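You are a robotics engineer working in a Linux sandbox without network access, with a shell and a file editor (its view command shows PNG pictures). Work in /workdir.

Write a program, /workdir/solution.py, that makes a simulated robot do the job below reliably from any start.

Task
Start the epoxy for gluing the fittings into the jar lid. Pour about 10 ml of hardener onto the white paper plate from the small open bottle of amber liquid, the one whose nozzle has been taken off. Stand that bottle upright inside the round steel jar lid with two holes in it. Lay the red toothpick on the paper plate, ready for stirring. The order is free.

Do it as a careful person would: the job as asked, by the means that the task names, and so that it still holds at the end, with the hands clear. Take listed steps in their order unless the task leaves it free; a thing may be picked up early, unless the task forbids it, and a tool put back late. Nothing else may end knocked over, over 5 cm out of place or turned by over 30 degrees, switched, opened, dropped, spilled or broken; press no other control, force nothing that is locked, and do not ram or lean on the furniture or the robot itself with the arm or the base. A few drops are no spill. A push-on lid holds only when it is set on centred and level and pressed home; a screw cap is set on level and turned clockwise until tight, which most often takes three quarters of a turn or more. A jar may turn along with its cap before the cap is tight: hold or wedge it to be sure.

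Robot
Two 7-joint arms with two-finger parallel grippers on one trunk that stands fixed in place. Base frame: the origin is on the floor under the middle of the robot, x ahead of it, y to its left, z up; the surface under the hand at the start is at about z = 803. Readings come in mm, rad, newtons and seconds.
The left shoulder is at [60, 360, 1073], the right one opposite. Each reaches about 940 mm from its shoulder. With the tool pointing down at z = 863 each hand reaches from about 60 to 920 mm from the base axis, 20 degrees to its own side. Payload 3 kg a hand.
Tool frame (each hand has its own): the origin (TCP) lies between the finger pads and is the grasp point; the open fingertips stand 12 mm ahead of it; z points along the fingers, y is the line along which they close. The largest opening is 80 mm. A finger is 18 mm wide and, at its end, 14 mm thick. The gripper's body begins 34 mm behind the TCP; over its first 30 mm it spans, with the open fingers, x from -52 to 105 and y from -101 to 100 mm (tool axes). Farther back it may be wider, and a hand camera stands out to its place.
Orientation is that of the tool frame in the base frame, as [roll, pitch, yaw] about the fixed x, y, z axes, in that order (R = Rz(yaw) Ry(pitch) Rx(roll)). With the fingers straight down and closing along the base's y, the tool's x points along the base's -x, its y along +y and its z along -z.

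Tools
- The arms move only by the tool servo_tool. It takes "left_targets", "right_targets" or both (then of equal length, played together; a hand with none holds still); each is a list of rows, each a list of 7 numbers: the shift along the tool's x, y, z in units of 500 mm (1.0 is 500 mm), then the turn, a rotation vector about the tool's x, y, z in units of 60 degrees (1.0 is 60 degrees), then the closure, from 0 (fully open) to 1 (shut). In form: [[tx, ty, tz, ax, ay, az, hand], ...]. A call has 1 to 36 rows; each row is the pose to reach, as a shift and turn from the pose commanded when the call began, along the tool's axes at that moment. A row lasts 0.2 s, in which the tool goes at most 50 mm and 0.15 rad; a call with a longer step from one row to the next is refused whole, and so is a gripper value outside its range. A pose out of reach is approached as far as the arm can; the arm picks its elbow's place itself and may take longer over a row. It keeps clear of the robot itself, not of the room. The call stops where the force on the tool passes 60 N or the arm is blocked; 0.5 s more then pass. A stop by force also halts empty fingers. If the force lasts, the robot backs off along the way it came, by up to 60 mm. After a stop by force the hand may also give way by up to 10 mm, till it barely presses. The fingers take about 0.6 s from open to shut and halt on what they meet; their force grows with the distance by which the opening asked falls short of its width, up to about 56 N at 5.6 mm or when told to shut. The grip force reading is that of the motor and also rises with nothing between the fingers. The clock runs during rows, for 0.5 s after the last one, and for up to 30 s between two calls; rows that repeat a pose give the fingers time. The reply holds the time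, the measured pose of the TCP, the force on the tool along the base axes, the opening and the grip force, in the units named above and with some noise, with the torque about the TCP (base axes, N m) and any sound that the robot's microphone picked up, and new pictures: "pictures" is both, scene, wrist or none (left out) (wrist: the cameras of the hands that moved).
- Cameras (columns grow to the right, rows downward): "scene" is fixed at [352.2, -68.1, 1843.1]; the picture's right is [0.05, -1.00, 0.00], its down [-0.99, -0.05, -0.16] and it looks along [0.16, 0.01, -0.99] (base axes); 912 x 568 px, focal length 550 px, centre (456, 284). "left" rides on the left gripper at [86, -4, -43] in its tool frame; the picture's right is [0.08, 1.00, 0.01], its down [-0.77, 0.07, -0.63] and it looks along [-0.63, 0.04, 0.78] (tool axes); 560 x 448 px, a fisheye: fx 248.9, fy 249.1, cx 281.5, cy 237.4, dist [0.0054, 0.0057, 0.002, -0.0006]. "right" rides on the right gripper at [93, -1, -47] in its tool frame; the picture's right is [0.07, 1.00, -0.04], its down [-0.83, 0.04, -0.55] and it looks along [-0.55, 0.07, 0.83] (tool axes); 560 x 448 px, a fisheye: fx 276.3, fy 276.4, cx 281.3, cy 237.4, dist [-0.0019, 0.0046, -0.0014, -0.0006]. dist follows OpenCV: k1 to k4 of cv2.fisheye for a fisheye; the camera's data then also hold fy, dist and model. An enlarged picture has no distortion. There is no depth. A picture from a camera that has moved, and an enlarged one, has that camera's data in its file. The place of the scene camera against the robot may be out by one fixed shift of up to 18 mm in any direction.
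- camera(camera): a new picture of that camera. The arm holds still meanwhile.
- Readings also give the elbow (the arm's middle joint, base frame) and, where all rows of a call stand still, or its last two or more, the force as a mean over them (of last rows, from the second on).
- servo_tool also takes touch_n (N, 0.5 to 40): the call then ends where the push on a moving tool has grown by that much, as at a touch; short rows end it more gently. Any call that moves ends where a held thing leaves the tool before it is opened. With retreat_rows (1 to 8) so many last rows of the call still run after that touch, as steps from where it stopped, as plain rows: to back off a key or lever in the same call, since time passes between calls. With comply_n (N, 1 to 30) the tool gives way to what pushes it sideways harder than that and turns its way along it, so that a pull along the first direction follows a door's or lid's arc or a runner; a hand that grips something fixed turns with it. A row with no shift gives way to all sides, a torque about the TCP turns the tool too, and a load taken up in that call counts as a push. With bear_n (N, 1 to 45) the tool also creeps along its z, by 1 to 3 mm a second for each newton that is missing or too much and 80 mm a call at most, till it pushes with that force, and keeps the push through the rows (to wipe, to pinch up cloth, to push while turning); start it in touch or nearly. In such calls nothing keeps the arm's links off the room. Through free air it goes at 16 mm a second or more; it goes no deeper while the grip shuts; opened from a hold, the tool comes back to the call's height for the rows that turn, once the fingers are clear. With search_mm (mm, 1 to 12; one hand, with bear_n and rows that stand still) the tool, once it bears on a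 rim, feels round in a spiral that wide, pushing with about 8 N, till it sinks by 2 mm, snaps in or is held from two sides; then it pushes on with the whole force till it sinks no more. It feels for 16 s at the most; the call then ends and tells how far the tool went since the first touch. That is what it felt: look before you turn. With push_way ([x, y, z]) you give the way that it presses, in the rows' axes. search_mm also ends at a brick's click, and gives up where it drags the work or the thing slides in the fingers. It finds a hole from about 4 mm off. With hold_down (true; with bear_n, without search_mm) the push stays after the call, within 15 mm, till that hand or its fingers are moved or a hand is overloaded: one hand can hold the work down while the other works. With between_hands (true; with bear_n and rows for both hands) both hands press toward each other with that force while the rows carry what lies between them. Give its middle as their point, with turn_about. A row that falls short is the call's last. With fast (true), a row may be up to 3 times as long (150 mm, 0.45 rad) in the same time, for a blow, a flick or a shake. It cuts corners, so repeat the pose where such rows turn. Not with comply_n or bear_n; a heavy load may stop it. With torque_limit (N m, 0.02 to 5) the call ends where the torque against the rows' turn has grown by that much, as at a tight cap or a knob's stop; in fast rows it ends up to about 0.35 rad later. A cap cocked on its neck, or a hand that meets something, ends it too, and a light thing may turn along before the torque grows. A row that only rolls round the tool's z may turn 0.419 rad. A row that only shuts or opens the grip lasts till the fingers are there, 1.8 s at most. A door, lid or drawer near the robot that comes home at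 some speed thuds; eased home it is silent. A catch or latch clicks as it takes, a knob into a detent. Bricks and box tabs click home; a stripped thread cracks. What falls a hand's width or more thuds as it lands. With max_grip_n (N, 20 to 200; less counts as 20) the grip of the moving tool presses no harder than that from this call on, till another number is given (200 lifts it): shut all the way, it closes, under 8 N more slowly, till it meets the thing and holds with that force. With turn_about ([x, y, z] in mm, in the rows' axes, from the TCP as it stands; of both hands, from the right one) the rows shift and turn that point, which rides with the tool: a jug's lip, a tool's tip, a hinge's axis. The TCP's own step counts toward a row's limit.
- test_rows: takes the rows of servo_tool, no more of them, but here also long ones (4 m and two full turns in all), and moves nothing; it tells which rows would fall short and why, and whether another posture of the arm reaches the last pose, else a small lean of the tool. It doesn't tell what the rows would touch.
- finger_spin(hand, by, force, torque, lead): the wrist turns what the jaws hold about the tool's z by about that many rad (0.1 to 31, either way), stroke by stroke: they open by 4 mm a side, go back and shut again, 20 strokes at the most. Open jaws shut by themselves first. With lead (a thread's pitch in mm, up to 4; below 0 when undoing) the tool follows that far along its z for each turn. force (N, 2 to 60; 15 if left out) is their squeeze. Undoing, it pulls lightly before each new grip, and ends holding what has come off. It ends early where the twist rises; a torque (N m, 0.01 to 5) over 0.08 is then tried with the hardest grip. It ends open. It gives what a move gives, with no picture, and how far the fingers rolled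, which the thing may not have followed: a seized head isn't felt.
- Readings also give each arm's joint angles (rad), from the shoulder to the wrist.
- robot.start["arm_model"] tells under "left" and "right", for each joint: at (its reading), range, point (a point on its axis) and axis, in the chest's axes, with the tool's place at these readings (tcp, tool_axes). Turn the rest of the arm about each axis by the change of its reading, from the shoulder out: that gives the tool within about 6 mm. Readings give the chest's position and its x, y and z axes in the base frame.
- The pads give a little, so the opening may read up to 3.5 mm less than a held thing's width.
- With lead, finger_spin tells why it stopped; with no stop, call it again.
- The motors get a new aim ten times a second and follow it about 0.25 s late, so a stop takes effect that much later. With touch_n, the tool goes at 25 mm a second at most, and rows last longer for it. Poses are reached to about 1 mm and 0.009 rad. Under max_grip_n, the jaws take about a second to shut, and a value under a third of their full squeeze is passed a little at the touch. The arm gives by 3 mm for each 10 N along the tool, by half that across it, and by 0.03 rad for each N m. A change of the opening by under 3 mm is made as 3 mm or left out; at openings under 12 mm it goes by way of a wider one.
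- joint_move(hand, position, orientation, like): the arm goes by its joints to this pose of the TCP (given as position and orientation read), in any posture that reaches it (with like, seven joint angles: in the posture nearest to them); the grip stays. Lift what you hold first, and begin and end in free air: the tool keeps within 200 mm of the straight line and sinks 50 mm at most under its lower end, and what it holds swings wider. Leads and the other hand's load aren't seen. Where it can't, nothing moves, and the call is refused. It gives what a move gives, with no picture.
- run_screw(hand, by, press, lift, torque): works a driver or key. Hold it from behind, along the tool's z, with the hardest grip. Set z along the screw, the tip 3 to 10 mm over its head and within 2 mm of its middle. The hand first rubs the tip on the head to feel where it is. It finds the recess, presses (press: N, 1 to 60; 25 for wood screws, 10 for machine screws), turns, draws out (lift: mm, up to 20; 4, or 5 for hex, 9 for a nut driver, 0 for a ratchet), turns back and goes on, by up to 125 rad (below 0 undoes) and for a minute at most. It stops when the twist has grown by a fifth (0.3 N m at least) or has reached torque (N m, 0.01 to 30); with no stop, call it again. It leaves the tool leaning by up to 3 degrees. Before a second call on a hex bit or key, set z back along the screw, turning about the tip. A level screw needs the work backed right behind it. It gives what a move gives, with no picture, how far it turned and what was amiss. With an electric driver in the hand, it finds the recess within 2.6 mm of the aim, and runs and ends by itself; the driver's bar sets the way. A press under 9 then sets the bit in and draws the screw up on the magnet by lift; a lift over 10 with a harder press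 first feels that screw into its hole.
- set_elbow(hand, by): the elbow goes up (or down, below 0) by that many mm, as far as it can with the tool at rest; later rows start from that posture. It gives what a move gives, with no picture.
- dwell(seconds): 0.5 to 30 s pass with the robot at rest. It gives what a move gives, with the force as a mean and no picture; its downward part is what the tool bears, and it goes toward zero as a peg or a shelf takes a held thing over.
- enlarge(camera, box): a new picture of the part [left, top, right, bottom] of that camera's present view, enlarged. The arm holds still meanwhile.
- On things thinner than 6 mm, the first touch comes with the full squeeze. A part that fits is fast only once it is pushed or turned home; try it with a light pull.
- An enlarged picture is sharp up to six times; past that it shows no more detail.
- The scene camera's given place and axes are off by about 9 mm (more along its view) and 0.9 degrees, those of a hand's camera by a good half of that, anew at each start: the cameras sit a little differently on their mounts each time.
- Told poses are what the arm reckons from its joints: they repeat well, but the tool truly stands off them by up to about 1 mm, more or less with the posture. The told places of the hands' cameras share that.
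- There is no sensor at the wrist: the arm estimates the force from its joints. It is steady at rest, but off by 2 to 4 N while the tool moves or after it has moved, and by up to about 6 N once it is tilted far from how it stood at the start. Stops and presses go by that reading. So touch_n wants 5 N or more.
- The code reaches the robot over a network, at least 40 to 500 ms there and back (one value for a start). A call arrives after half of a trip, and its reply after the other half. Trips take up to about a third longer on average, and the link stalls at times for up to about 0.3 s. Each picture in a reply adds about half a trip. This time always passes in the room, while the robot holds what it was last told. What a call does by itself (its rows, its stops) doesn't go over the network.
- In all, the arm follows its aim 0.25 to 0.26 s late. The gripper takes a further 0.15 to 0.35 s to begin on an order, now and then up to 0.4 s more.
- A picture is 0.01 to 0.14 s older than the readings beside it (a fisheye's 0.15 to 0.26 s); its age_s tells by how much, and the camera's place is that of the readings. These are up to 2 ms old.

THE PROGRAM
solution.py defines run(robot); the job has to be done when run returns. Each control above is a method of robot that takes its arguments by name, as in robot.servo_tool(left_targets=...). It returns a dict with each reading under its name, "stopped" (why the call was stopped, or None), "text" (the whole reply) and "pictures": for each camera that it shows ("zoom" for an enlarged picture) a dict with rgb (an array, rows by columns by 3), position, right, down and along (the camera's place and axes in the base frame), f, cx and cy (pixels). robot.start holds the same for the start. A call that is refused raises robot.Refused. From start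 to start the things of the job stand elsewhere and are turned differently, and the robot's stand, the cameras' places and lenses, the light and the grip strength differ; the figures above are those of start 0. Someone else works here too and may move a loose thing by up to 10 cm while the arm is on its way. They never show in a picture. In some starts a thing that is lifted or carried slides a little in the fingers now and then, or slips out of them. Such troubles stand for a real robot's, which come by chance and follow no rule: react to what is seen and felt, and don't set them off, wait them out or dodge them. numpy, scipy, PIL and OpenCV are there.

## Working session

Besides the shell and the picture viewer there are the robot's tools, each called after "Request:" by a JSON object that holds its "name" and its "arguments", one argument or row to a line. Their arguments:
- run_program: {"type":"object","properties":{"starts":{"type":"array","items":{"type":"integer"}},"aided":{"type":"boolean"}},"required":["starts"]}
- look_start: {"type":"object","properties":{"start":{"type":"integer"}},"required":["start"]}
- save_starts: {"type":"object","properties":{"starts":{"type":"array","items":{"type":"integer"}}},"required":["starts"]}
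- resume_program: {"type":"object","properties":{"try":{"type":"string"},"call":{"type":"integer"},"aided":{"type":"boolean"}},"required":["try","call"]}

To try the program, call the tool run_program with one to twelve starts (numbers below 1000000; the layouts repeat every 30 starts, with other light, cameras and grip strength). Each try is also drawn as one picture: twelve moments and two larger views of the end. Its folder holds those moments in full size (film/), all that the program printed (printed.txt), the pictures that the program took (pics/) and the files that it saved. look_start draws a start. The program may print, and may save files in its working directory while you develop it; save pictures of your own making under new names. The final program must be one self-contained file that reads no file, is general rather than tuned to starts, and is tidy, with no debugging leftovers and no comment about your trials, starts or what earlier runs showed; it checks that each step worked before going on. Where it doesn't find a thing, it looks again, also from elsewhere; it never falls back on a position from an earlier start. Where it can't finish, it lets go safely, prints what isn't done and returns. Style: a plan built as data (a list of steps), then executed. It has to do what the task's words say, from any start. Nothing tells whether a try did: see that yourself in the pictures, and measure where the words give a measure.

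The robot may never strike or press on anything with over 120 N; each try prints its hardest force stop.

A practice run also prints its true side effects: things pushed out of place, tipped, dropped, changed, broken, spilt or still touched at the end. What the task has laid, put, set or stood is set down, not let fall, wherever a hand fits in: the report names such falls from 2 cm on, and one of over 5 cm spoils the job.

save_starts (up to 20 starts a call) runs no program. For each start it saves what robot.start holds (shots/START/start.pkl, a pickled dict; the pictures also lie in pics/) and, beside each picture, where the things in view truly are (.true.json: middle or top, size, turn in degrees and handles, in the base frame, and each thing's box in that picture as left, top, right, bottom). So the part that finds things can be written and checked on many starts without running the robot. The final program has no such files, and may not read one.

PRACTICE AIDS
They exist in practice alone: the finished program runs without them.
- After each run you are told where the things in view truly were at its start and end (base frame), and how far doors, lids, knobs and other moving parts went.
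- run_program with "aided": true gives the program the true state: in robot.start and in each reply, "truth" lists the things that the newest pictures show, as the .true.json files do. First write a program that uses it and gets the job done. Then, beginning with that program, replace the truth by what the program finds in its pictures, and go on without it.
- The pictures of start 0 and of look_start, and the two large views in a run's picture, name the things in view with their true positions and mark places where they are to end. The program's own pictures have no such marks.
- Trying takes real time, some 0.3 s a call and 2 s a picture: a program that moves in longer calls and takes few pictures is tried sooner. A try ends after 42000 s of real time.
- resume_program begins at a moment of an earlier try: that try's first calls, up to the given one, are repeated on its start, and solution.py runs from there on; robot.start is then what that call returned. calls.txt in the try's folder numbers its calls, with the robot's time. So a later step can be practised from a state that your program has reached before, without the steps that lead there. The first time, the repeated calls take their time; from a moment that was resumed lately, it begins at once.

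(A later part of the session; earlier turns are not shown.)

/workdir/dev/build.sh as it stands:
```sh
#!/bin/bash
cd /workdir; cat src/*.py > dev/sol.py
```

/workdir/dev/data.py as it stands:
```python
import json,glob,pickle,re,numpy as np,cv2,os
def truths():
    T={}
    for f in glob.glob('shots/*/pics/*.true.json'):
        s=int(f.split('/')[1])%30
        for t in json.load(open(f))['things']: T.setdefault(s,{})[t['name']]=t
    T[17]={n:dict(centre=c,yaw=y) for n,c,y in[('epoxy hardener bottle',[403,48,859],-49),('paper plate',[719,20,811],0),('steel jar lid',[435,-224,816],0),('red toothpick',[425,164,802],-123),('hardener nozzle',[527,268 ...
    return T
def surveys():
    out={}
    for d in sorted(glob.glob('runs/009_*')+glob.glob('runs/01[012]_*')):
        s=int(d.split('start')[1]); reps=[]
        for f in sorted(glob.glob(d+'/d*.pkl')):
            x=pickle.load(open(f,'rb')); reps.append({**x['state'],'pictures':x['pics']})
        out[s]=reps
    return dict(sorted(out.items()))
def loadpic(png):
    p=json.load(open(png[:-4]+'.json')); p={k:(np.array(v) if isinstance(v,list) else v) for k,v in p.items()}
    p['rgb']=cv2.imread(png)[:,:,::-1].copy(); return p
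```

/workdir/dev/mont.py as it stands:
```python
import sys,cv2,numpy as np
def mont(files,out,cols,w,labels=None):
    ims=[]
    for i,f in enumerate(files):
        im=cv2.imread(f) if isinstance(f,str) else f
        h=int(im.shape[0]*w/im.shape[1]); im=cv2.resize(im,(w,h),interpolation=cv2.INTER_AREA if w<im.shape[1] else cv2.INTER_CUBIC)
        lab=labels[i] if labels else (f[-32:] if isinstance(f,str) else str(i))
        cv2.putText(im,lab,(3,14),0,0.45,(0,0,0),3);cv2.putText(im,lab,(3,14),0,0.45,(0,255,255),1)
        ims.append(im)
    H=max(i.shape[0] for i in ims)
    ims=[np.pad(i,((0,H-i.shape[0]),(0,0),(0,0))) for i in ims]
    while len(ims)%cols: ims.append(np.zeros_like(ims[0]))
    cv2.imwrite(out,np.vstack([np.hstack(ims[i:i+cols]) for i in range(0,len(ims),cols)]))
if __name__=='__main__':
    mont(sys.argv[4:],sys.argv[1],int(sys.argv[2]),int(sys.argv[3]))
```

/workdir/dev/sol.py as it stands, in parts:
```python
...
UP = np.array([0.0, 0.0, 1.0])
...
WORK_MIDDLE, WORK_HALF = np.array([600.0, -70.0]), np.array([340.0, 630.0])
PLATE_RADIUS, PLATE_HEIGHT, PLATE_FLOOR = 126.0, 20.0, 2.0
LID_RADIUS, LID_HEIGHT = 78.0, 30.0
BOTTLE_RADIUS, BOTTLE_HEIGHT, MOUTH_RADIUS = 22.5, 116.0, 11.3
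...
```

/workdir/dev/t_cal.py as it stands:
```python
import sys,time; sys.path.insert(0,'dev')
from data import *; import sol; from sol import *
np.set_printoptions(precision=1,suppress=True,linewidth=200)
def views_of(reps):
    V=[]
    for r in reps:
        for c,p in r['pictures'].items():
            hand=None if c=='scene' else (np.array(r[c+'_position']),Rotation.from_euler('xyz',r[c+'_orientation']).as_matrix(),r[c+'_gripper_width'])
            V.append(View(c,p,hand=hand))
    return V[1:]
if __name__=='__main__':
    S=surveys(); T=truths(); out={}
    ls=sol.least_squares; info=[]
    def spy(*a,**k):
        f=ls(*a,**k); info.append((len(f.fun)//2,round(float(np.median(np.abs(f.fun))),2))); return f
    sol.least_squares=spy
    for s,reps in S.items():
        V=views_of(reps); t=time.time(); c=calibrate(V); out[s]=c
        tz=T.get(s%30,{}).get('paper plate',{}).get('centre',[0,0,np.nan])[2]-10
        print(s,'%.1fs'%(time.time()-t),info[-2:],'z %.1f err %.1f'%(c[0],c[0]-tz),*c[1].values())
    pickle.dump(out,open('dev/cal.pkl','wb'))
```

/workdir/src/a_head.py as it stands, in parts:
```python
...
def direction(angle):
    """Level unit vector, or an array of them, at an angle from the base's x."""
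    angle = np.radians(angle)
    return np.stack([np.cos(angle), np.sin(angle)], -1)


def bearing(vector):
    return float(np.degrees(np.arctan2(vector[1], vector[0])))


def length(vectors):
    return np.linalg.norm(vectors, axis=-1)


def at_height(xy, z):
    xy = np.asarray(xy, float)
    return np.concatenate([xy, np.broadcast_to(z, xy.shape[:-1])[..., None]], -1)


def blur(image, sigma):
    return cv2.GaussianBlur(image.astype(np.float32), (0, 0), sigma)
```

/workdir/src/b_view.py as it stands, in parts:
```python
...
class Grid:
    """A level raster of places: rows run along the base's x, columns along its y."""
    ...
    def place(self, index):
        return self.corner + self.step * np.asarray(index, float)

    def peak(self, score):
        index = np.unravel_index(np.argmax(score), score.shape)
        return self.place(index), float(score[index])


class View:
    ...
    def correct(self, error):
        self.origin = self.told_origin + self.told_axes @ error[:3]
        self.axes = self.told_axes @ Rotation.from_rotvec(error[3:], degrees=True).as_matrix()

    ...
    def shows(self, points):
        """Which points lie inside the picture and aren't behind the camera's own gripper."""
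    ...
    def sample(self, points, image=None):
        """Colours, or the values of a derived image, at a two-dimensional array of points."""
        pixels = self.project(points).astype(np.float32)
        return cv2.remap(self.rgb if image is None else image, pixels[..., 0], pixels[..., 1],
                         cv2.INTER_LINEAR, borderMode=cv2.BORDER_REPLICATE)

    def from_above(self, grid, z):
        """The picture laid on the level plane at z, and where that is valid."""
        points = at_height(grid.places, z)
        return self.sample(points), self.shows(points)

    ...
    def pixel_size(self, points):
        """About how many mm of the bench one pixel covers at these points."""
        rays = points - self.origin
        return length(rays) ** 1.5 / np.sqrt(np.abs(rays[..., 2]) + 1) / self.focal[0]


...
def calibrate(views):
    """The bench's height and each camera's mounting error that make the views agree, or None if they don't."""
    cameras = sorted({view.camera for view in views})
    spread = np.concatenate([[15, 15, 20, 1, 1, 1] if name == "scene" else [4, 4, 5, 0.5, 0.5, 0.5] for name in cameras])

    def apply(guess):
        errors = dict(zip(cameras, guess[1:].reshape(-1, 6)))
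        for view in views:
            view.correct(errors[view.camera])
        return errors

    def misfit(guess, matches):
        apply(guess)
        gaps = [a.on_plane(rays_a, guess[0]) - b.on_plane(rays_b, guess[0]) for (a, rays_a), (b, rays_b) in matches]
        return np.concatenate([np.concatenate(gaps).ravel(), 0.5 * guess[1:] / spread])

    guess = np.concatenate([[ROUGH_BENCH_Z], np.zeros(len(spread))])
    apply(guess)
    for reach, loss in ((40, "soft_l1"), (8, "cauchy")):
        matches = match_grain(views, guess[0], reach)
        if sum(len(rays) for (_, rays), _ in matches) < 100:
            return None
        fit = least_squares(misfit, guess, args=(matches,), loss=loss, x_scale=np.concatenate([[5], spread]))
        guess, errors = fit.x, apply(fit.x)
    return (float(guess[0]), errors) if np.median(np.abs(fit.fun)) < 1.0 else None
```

```bash
cd /workdir; sed -i 's/\[4, 4, 5, 0.5, 0.5, 0.5\]/[4, 4, 8, 0.5, 0.5, 0.5]/' src/b_view.py; dev/build.sh; cat > dev/cv.py <<'E'
import sys; sys.path.insert(0,'dev')
from t_cal import *
from mont import mont
S=surveys(); T=truths(); C=pickle.load(open('dev/cal.pkl','rb'))
def cviews(s):
    V=views_of(S[s]); z,e=C[s]
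    for v in V: v.correct(e[v.camera])
    return V,z
def tr(s,n):
    t=T.get(s%30,{}).get(n); return np.array(t['centre'][:2],float) if t else np.full(2,np.nan)
E
python3 - <<'E'
import sys; sys.path.insert(0,'dev')
from cv import *
ims=[];lab=[]
for s in (0,3,9,11,14,17,19,20,23,38):
    V,z=cviews(s); b=at_height(tr(s,'epoxy hardener bottle'),z+45)
    for v in [V[i] for i in (1,2,3,4,5,7,8)]:
        d=b-v.origin; d/=length(d); u=np.cross(d,UP); u/=length(u); w=np.cross(u,d)
        a,c=np.meshgrid(np.arange(-55,55,.8),np.arange(55,-55,-.8))
        P=b+a[...,None]*u+c[...,None]*w
        ims.append((v.sample(P)*np.where(v.shows(P),1,.4)[...,None]).astype(np.uint8)[:,:,::-1].copy()); lab.append(f'{s}{v.camera[0]}')
mont(ims,'view/a.jpg',14,138,lab)
E
```

```text
(no output)
```

View /workdir/view/a.jpg

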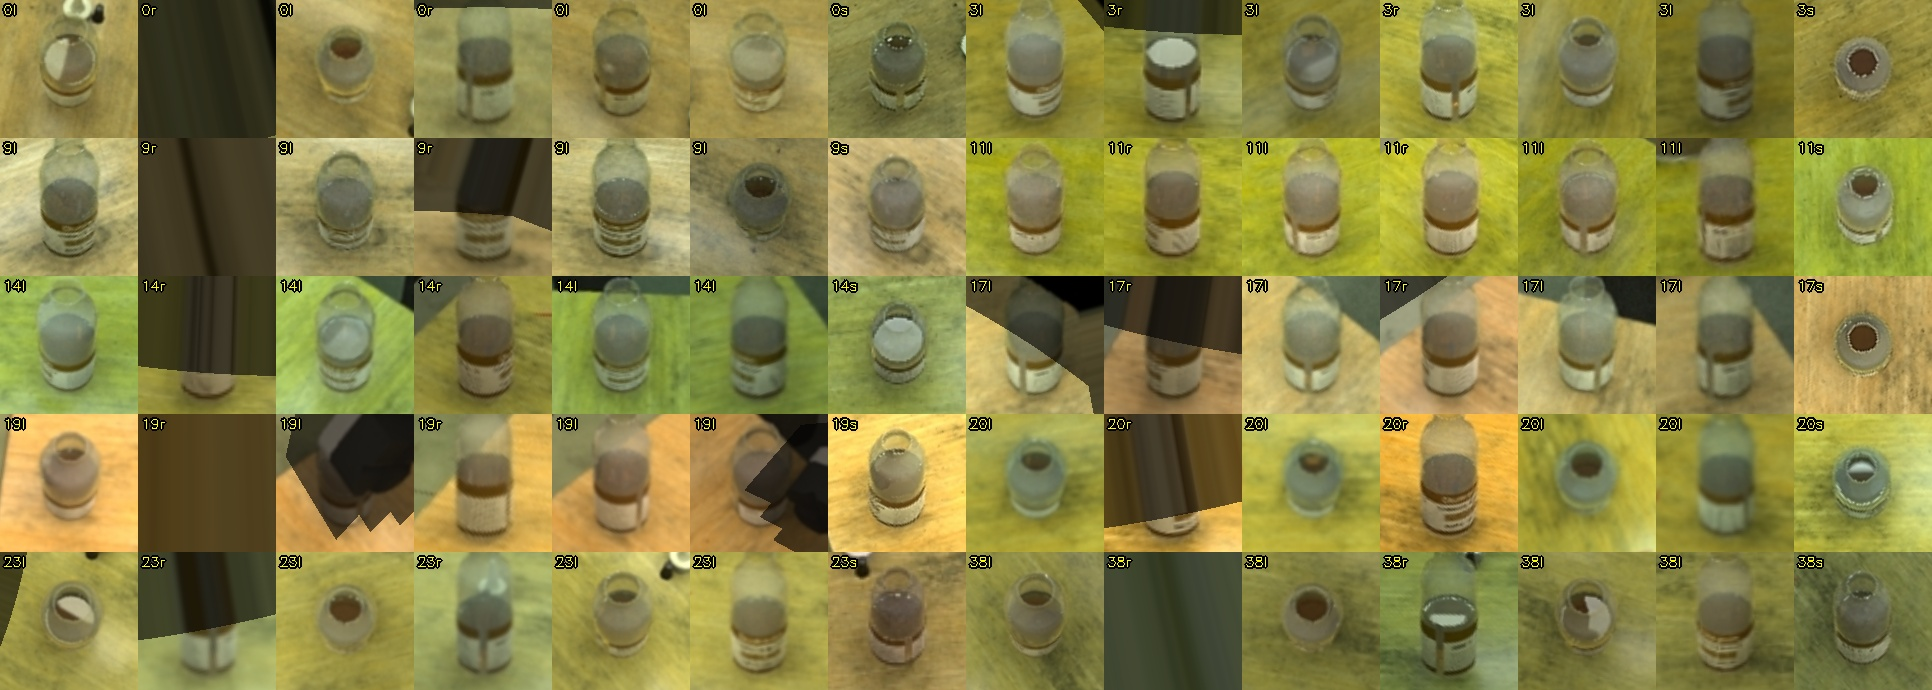

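```bash
cd /workdir; cat > src/c_find.py <<'E'
# ---------------------------------------------------------------- finding things

def greyness(rgb):
    """Near 1 on white, grey and steel, about half that on wood and amber."""
    return np.minimum((rgb[..., 2] + 12) / (rgb[..., :2].mean(-1) + 12), 1.05)


def redness(rgb):
    return np.log((rgb[..., 0] + 12) / (rgb[..., 1] + 12))


def pooled(scores, weights, doubt=0.3):
    """The weighted mean over views, lowered where little is seen."""
    weights = np.array(weights, float)
    return (np.array(scores) * weights).sum(0) / (weights.sum(0) + doubt)


def fit_ring(views, middle, radius, z, reach):
    """Middle and radius of the level ring that is greyer inside than outside, and the share of it that is seen."""
    spokes = direction(np.arange(0, 360, 3))
    offsets = np.arange(-reach - 4, reach + 4, 0.5)
    edges, spoke_of = [], []
    for view in views:
        points = at_height(middle + spokes[:, None] * (radius + offsets)[:, None], z)
        fall = -ndimage.gaussian_filter1d(greyness(view.sample(points)), 2.5, axis=1, order=1)[:, 8:-8]
        good = np.flatnonzero(view.shows(points).all(1) & (fall.max(1) > 0.012))
        edges.append(points[good, fall[good].argmax(1) + 8, :2])
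        spoke_of.append(good)
    edges, spoke_of = np.concatenate(edges), np.concatenate(spoke_of)
    if len(edges) < 20:
        return middle, radius, 0.0
    fit = least_squares(lambda ring: np.append(length(edges - ring[:2]) - ring[2], 0.5 * (ring[2] - radius)),
                        [*middle, radius], loss="cauchy", f_scale=1.5)
    return fit.x[:2], fit.x[2], len(set(spoke_of[np.abs(fit.fun[:-1]) < 2])) / len(spokes)


def find_rings(views, grid, radius, z):
    """Middles of the grey round things whose rim has about this radius and height, the clearest first."""
    wide = Grid(grid.places.mean((0, 1)), np.array(grid.shape) * grid.step / 2 + radius + 12, 3.0)
    offsets = Grid((0, 0), 3 * round(radius * 0.37), 3.0).places
    ring = np.exp(-0.5 * ((length(offsets) - radius) / 2.5) ** 2)
    inward = -offsets / (length(offsets)[..., None] + 1e-6) * ring[..., None]
    scores, weights = [], []
    for view in views:
        rgb, seen = view.from_above(wide, z)
        seen = ndimage.binary_erosion(seen, iterations=2)
        slope = np.stack(np.gradient(blur(greyness(rgb), 1.3)), -1)
        slope *= (seen / (length(slope) + 0.02))[..., None]
        share = cv2.filter2D(seen.astype(np.float32), -1, ring / ring.sum(), borderType=cv2.BORDER_CONSTANT)
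        votes = sum(cv2.filter2D(slope[..., k], -1, inward[..., k], borderType=cv2.BORDER_CONSTANT) for k in (0, 1))
        scores.append(votes / ring.sum() / (share + 0.01))
        weights.append(share)
    score = pooled(scores, weights)
    score[np.any((wide.places < grid.places[0, 0]) | (wide.places > grid.places[-1, -1]), -1)] = 0
    found = []
    for _ in range(4):
        rough, strength = wide.peak(score)
        score[length(wide.places - rough) < radius / 2] = 0
        middle, size, _ = fit_ring(views, rough, radius, z, 10)
        middle, size, share = fit_ring(views, middle, size, z, 4)
        if DBG: print('  ring',radius,rough,round(strength,2),middle,round(size,1),round(share,2))
        if strength > 0.2 and share > 0.4 and abs(size / radius - 1) < 0.08:
            found.append(middle)
    return found


def find_plate(views, grid, bench):
    for middle in find_rings(views, grid, PLATE_RADIUS, bench + PLATE_HEIGHT):
        return middle
    return None


def hole_contrast(views, middle, bench):
    """How clearly the wood shows through two opposite holes near the middle of a steel floor."""
    spokes = direction(np.arange(0, 360, 10))[:, None] * np.arange(14, 26, 2)[:, None]
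    points = at_height(middle + spokes, bench + 1)
    best = 0.0
    for view in views:
        if view.shows(points).all():
            grey = greyness(view.sample(points)).mean(1)
            best = max(best, np.median(grey) - np.maximum(grey, np.roll(grey, len(grey) // 2)).min())
    return best


def find_lid(views, grid, bench):
    for middle in find_rings(views, grid, LID_RADIUS, bench + LID_HEIGHT):
        if DBG: print('  holes',hole_contrast(views, middle, bench))
        if hole_contrast(views, middle, bench) > 0.06:
            return middle
    return None


def round_bottle(view, middles, floor, angles, radius, height):
    """Points round upright bottles at these middles; angle 0 faces the camera."""
    toward = view.origin[:2] - middles
    facing = np.degrees(np.arctan2(toward[..., 1], toward[..., 0]))
    return [at_height(middles + radius * direction(facing + angle), floor + height) for angle in angles]


def bottle_likeness(view, grid, floor):
    """How much each place looks like the hardener: grey liquid over a brown band over a pale label."""
    grey, red = greyness(view.rgb), redness(view.rgb)

    def values(image, radius, height, angles=(-50, -17, 17, 50)):
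        return [view.sample(points, image) for points in round_bottle(view, grid.places, floor, angles, radius, height)]

    liquid = np.mean(values(grey, 15, 60, (-100, -45, 45, 100)), 0)
    beside = np.mean(values(grey, 31, 50, (-90, 90)), 0)
    band, band_red, label, label_red = (np.mean(values(image, BOTTLE_RADIUS, height), 0)
                                        for height in (49, 35) for image in (grey, red))
    signs = [liquid - beside, np.minimum(liquid, label) - band, 1.5 * (band_red - label_red)]
    foot = at_height(grid.places, floor + 50)
    rays = view.origin - foot
    slant = np.clip(length(rays[..., :2]) / length(rays) / 0.45, 0.2, 1)
    return np.mean(np.clip(signs, -0.3, 0.3), 0) / 0.3, view.shows(foot) * slant * (view.pixel_size(foot) < 3.5)


def band_sharpness(view, grid, floor):
    """How well the two edges of the brown band fit a bottle at each place."""
    brown = redness(view.rgb) - greyness(view.rgb)
    total = np.zeros(grid.shape)
    for height, sign in ((56.5, -1), (52.5, 1), (45, 1), (41, -1)):
        for points in round_bottle(view, grid.places, floor, range(-80, 81, 10), BOTTLE_RADIUS, height):
            total += sign * view.sample(points, brown)
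    return total


def find_bottle(views, grid, floor):
    rough, strength = grid.peak(pooled(*zip(*(bottle_likeness(view, grid, floor) for view in views))))
    if DBG:
        sc=pooled(*zip(*(bottle_likeness(view, grid, floor) for view in views))); sc[length(grid.places-rough)<40]=0; print('  bottle',rough,round(strength,2),grid.peak(sc))
    if strength < 0.4:
        return None
    near = Grid(rough, 8, 0.5)
    seeing = [view for view in views if view.shows(at_height(rough, floor + 50))]
    return near.peak(blur(sum(band_sharpness(view, near, floor) for view in seeing), 2))[0]


def find_toothpick(views, grid, floor):
    """Middle and direction of the thin red line of a toothpick's length."""
    grid = Grid(grid.places.mean((0, 1)), np.array(grid.shape) * grid.step / 2, 1.0)
    scores, weights = [], []
    for view in views:
        rgb, seen = view.from_above(grid, floor + 1)
        scores.append(blur(redness(rgb), 0.7))
        scores[-1] -= np.median(scores[-1][seen]) if seen.any() else 0
        weights.append(seen / np.maximum(view.pixel_size(at_height(grid.places, floor)), 0.7) ** 3)
    red = pooled(scores, weights, doubt=0.02).astype(np.float32)
    offsets = Grid((0, 0), 60, 1.0).places

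    def strip(angle, start, end, aside):
        along, across = offsets @ direction(angle), offsets @ direction(angle + 90)
        kernel = np.exp(-0.5 * ((across - aside) / 0.7) ** 2) * (along > start) * (along < end)
        return cv2.filter2D(red, -1, (kernel / kernel.sum()).astype(np.float32))

    best = (0.0, None, None)
    allsc=np.zeros(grid.shape)
    for angle in range(0, 180, 4):
        halves = [strip(angle, *span, 0) - np.maximum(strip(angle, *span, -4.5), strip(angle, *span, 4.5))
                  for span in ((-28, 0), (0, 28))]
        beyond = [strip(angle, *span, 0) - strip(angle, *span, 4.5) for span in ((-56, -42), (42, 56))]
        score=np.minimum(*halves) - np.maximum(np.maximum(*beyond), 0); allsc=np.maximum(allsc,score)
        middle, strength = grid.peak(score)
        best = max(best, (strength, middle, angle), key=lambda item: item[0])
    strength, middle, angle = best
    if DBG: allsc[length(grid.places-middle)<40]=0; print('  pick',middle,round(strength,2),grid.peak(allsc))
    if strength < 0.06:
        return None
    along, across = ((grid.places - middle) @ direction(angle + turn) for turn in (0, 90))
    around = (np.abs(along) < 48) & (np.abs(across) < 5)
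    body = grid.places[around & (red > np.median(red[around]) + 0.45 * strength)]
    axis = np.linalg.svd(body - body.mean(0), full_matrices=False)[2][0]
    return np.append(body.mean(0), bearing(axis))


DBG=0
E
dev/build.sh; cat > dev/t_find.py <<'E'
import sys; sys.path.insert(0,'dev')
from cv import *
sol.DBG=int(os.environ.get('DBG',0))
G=Grid(WORK_MIDDLE,WORK_HALF,3.)
F={'p':(find_plate,'paper plate'),'l':(find_lid,'steel jar lid'),'b':(find_bottle,'epoxy hardener bottle'),'t':(find_toothpick,'red toothpick')}
res={}
for s in ([int(a) for a in sys.argv[2:]] or S):
    V,z=cviews(s); o=[]
    for k in sys.argv[1]:
        t=time.time(); r=F[k][0](V,G,z); res[s,k]=r
        o+=[k,r,None if r is None else r[:2]-tr(s,F[k][1]),'%.1fs'%(time.time()-t)]
    print(s,*o)
if len(sys.argv[1])==4 and len(sys.argv)==2: pickle.dump(res,open('dev/found.pkl','wb'))
E
DBG=1 python3 dev/t_find.py plbt > view/o.txt; grep -v '^ ' view/o.txt
```

```text
Still running in the background as job /tmp/bash_jobs.1000/f748ed4988d5 (pid 2888).
```

```bash
cd /workdir; cat /tmp/bash_jobs.1000/f748ed4988d5/rc; ps aux | grep t_find | head -3; grep -v '^ ' view/o.txt
```

```text
agent     2919  0.0  0.0   4320  2660 ?        S    10:10   0:00 grep t_find
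0 p [771.8 -16.3] [-2.2 -0.3] 0.8s l None None 0.7s b [529.5 289.5] [ 0.5 -0.5] 4.2s t [559.5  40.3  24.6] [0.5 0.3] 18.6s
2 p [730.6 -12.6] [nan nan] 0.7s l None None 0.6s b [367.5 204. ] [nan nan] 4.3s t [489.2 200.    8.3] [nan nan] 18.2s
3 p [ 563.9 -270.6] [-0.1  1.4] 0.7s l None None 0.6s b [484.5  82.5] [-0.5 -0.5] 4.1s t [491.1 319.5  62.8] [-0.9  0.5] 17.7s
6 p [ 716.7 -121.5] [-2.3 -0.5] 0.8s l None None 0.6s b [441. 277.] [0. 1.] 4.3s t [597.8  90.5   3.4] [0.8 0.5] 17.5s
9 p [744.  -67.6] [-2.  -1.6] 0.7s l None None 0.6s b [544.5 374. ] [-0.5 -1. ] 4.1s t [521.   69.5  73.3] [ 0.  -0.5] 17.3s
10 p [720.6   3.1] [-2.4 -1.9] 0.7s l None None 0.6s b [429.5 137. ] [-0.5  0. ] 4.1s t [569.3  17.2  59.9] [0.3 0.2] 17.7s
11 p [720.7  23.4] [-2.3  0.4] 0.8s l None None 0.7s b [447.   3.] [0. 1.] 4.2s t [633.9 192.3  78.3] [-0.1  1.3] 17.7s
12 p [494.6 -72.6] [nan nan] 0.7s l [721.2  70.6] [nan nan] 0.6s b [427.  433.5] [nan nan] 4.0s t [572.1 189.5 -68.8] [nan nan] 17.2s
13 p [662.5  29.2] [nan nan] 0.8s l None None 0.7s b [461.  31.] [nan nan] 4.2s t [518.8 204.7  28.3] [nan nan] 17.3s
14 p [642.9  72.4] [-1.1 -0.6] 0.7s l None None 0.7s b [421.   98.5] [1.  0.5] 4.3s t [435.1 219.4  29.8] [1.1 0.4] 18.5s
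15 p [ 481.4 -444.3] [0.4 2.7] 0.8s l None None 0.6s b [420. 153.] [ 0. -1.] 4.2s t [547.7   6.5  36.6] [-0.3 -0.5] 18.3s
16 p [ 482.3 -411.1] [-1.7  1.9] 0.8s l None None 0.7s b [431. 141.] [-1. -1.] 4.3s t [470.5  36.3  64.6] [-0.5 -0.7] 18.4s
17 p [716.9  20.5] [-2.1  0.5] 0.8s l None None 0.7s b [403.5  48. ] [0.5 0. ] 4.5s t [425.2 164.7  56.9] [0.2 0.7] 18.4s
18 p [742.  -54.7] [nan nan] 0.8s l None None 0.6s b [419.   32.5] [nan nan] 4.3s t [641.1 334.2  91. ] [nan nan] 17.5s
19 p [739.9 -76.2] [-3.1  0.8] 0.7s l None None 0.6s b [416.  341.5] [0.  1.5] 4.0s t [456.3 -29.3 -16.5] [-0.7  1.7] 17.2s
20 p [766.6 -53.9] [-2.4 -0.9] 0.8s l None None 0.7s b [548. 138.] [-1. -1.] 4.1s t [ 633.9 -656.3  -68. ] [  16.9 -792.3] 18.3s
21 p [682.3 -85.9] [-1.7 -0.9] 0.8s l None None 0.7s b [452.5 216. ] [-0.5  1. ] 4.1s t [474.4 -55.2  55.9] [0.4 0.8] 18.3s
22 p [580.7  14.1] [nan nan] 0.7s l None None 0.7s b [485. 357.] [nan nan] 4.3s t [610.4 180.2  38.5] [nan nan] 19.0s
23 p [ 428.9 -450.7] [0.9 2.3] 0.8s l None None 0.7s b [ 588.5 -705. ] [  48.5 -884. ] 4.2s t [643.4 111.4   8.8] [0.4 0.4] 19.0s
24 p [697.4  18.3] [nan nan] 0.8s l None None 0.7s b [619.5 366. ] [nan nan] 4.5s t [448.1 164.4  53.3] [nan nan] 18.7s
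25 p [735.5 -81.4] [-2.5 -0.4] 0.8s l None None 0.7s b [472.5 -22.5] [-0.5 -0.5] 4.5s t [623.3 140.1  75.7] [-0.7 -0.9] 18.8scat: /tmp/bash_jobs.1000/f748ed4988d5/rc: No such file or directory
```

```bash
cd /workdir; kill -- -$(cat /tmp/bash_jobs.1000/f748ed4988d5/pid); head -12 view/o.txt; grep bottle view/o.txt | sed 's/(array//' | cut -c1-60 | paste - - ; grep pick view/o.txt | sed 's/(array//'| cut -c1-60 | paste - -; python3 - <<'E'
import sys; sys.path.insert(0,'dev')
from cv import *
ims=[];lab=[]
for s in (0,3,14,19):
    V,z=cviews(s); c=tr(s,'steel jar lid'); g=Grid(c,100,.8)
    for v in [V[i] for i in (2,6,8)]:
        rgb,seen=v.from_above(g,z+30)
        a=rgb.astype(np.uint8)[:,:,::-1].copy(); cv2.circle(a,(125,125),int(78/.8),(0,0,255),1)
        ims+= [a,np.repeat((greyness(rgb)*240).astype(np.uint8)[...,None],3,2)]; lab+=[f'{s}{v.camera[0]}']*2
mont(ims,'view/a.jpg',6,250,lab)
E
```

```text
  ring 126.0 [771.5 -17.5] 0.66 [771.8 -16.3] 126.2 1.0
  ring 126.0 [ 690.5 -350.5] 0.22 [ 692.9 -354.9] 118.7 0.24
  ring 126.0 [ 687.5 -287.5] 0.15 [ 704.3 -303.8] 105.2 0.27
  ring 126.0 [ 750.5 -389.5] 0.14 [ 750.7 -396.4] 130.8 0.14
  ring 78.0 [ 735.5 -332.5] 0.41 [ 735.  -333.8] 69.7 0.72
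  ring 78.0 [ 429.5 -242.5] 0.4 [ 430.1 -241.5] 76.5 0.88
  ring 78.0 [ 732.5 -293.5] 0.28 [ 732.2 -299.8] 70.4 0.62
  ring 78.0 [ 936.5 -365.5] 0.25 [ 940.4 -350.8] 66.3 0.78
  holes 0.032199085
  bottle [530. 290.] 0.59 (array([ 623., -601.]), 0.3841954987982045)
  pick [559.5  40.5] 0.15 (array([ 628.5, -690.5]), 0.05068151280283928)
0 p [771.8 -16.3] [-2.2 -0.3] 0.8s l None None 0.7s b [529.5 289.5] [ 0.5 -0.5] 4.2s t [559.5  40.3  24.6] [0.5 0.3] 18.6s
  bottle [530. 290.] 0.59 ([ 623., -601.]), 0.38419549879820	  bottle [368. 203.] 0.7 ([929., 188.]), 0.4613537878491158)
  bottle [485.  83.] 0.85 ([ 782., -592.]), 0.59729016744173	  bottle [440. 278.] 0.6 ([ 758., -409.]), 0.404519518946038
  bottle [545. 374.] 0.5 ([917.,  17.]), 0.4250127131591833)	  bottle [428. 137.] 0.73 ([ 821., -322.]), 0.45637054575814
  bottle [446.   2.] 0.91 ([914., -16.]), 0.4294973611831665	  bottle [428. 434.] 0.6 ([ 683., -571.]), 0.490968082890366
  bottle [461.  32.] 0.85 ([ 371., -565.]), 0.33615507068644	  bottle [422.  98.] 0.75 ([ 377., -592.]), 0.52167704472175
  bottle [419. 152.] 0.59 ([938., 200.]), 0.4553796156592991	  bottle [431. 140.] 0.76 ([902., 242.]), 0.5280733966466152
  bottle [404.  47.] 0.73 ([932., 176.]), 0.3932618029242338	  bottle [419.  32.] 0.77 ([ 383., -598.]), 0.58843310062701
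  bottle [416. 341.] 0.7 ([ 359., -592.]), 0.463725741092975	  bottle [548. 140.] 0.69 ([ 338., -559.]), 0.44368879950564
  bottle [452. 215.] 0.78 ([ 317., -589.]), 0.40968087512517	  bottle [485. 356.] 0.65 ([ 803., -337.]), 0.44739197600971
  bottle [ 593. -697.] 0.55 ([539., 179.]), 0.52968949576185	  bottle [620. 365.] 0.75 ([ 650., -685.]), 0.35508872374244
  bottle [473. -22.] 0.81 ([ 647., -679.]), 0.30283732906631	
  pick [559.5  40.5] 0.15 ([ 628.5, -690.5]), 0.050681512802	  pick [491.5 200.5] 0.16 ([ 716.5, -687.5]), 0.152957260608
  pick [490.5 318.5] 0.2 ([ 773.5, -618.5]), 0.0969563126564	  pick [596.5  90.5] 0.14 ([939.5,  -0.5]), 0.06631386280059
  pick [521.5  71.5] 0.19 ([ 646.5, -670.5]), 0.061086058616	  pick [569.5  17.5] 0.17 ([ 752.5, -522.5]), 0.127300083637
  pick [634.5 194.5] 0.17 ([ 661.5, -615.5]), 0.158519089221	  pick [571.5 191.5] 0.18 ([ 764.5, -532.5]), 0.086606264114
  pick [518.5 204.5] 0.18 ([ 673.5, -687.5]), 0.047870993614	  pick [435.5 219.5] 0.16 ([ 676.5, -668.5]), 0.068611800670
  pick [547.5   6.5] 0.17 ([ 754.5, -684.5]), 0.121884196996	  pick [471.5  38.5] 0.21 ([ 807.5, -690.5]), 0.111138164997
  pick [424.5 163.5] 0.16 ([ 302.5, -649.5]), 0.080846756696	  pick [641.5 335.5] 0.2 ([ 718.5, -634.5]), 0.0706089735031
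  pick [459.5 -30.5] 0.15 ([939.5, 207.5]), 0.10017991065979	  pick [ 640.5 -670.5] 0.16 ([616.5, 136.5]), 0.128130137920
  pick [475.5 -53.5] 0.22 ([939.5, 120.5]), 0.10869495570659	  pick [609.5 179.5] 0.18 ([ 584.5, -503.5]), 0.110106907784
  pick [643.5 111.5] 0.2 ([ 659.5, -651.5]), 0.1257467269897	  pick [448.5 164.5] 0.15 ([ 618.5, -565.5]), 0.048696637153
  pick [623.5 140.5] 0.14 ([ 581.5, -616.5]), 0.061599135398	
```

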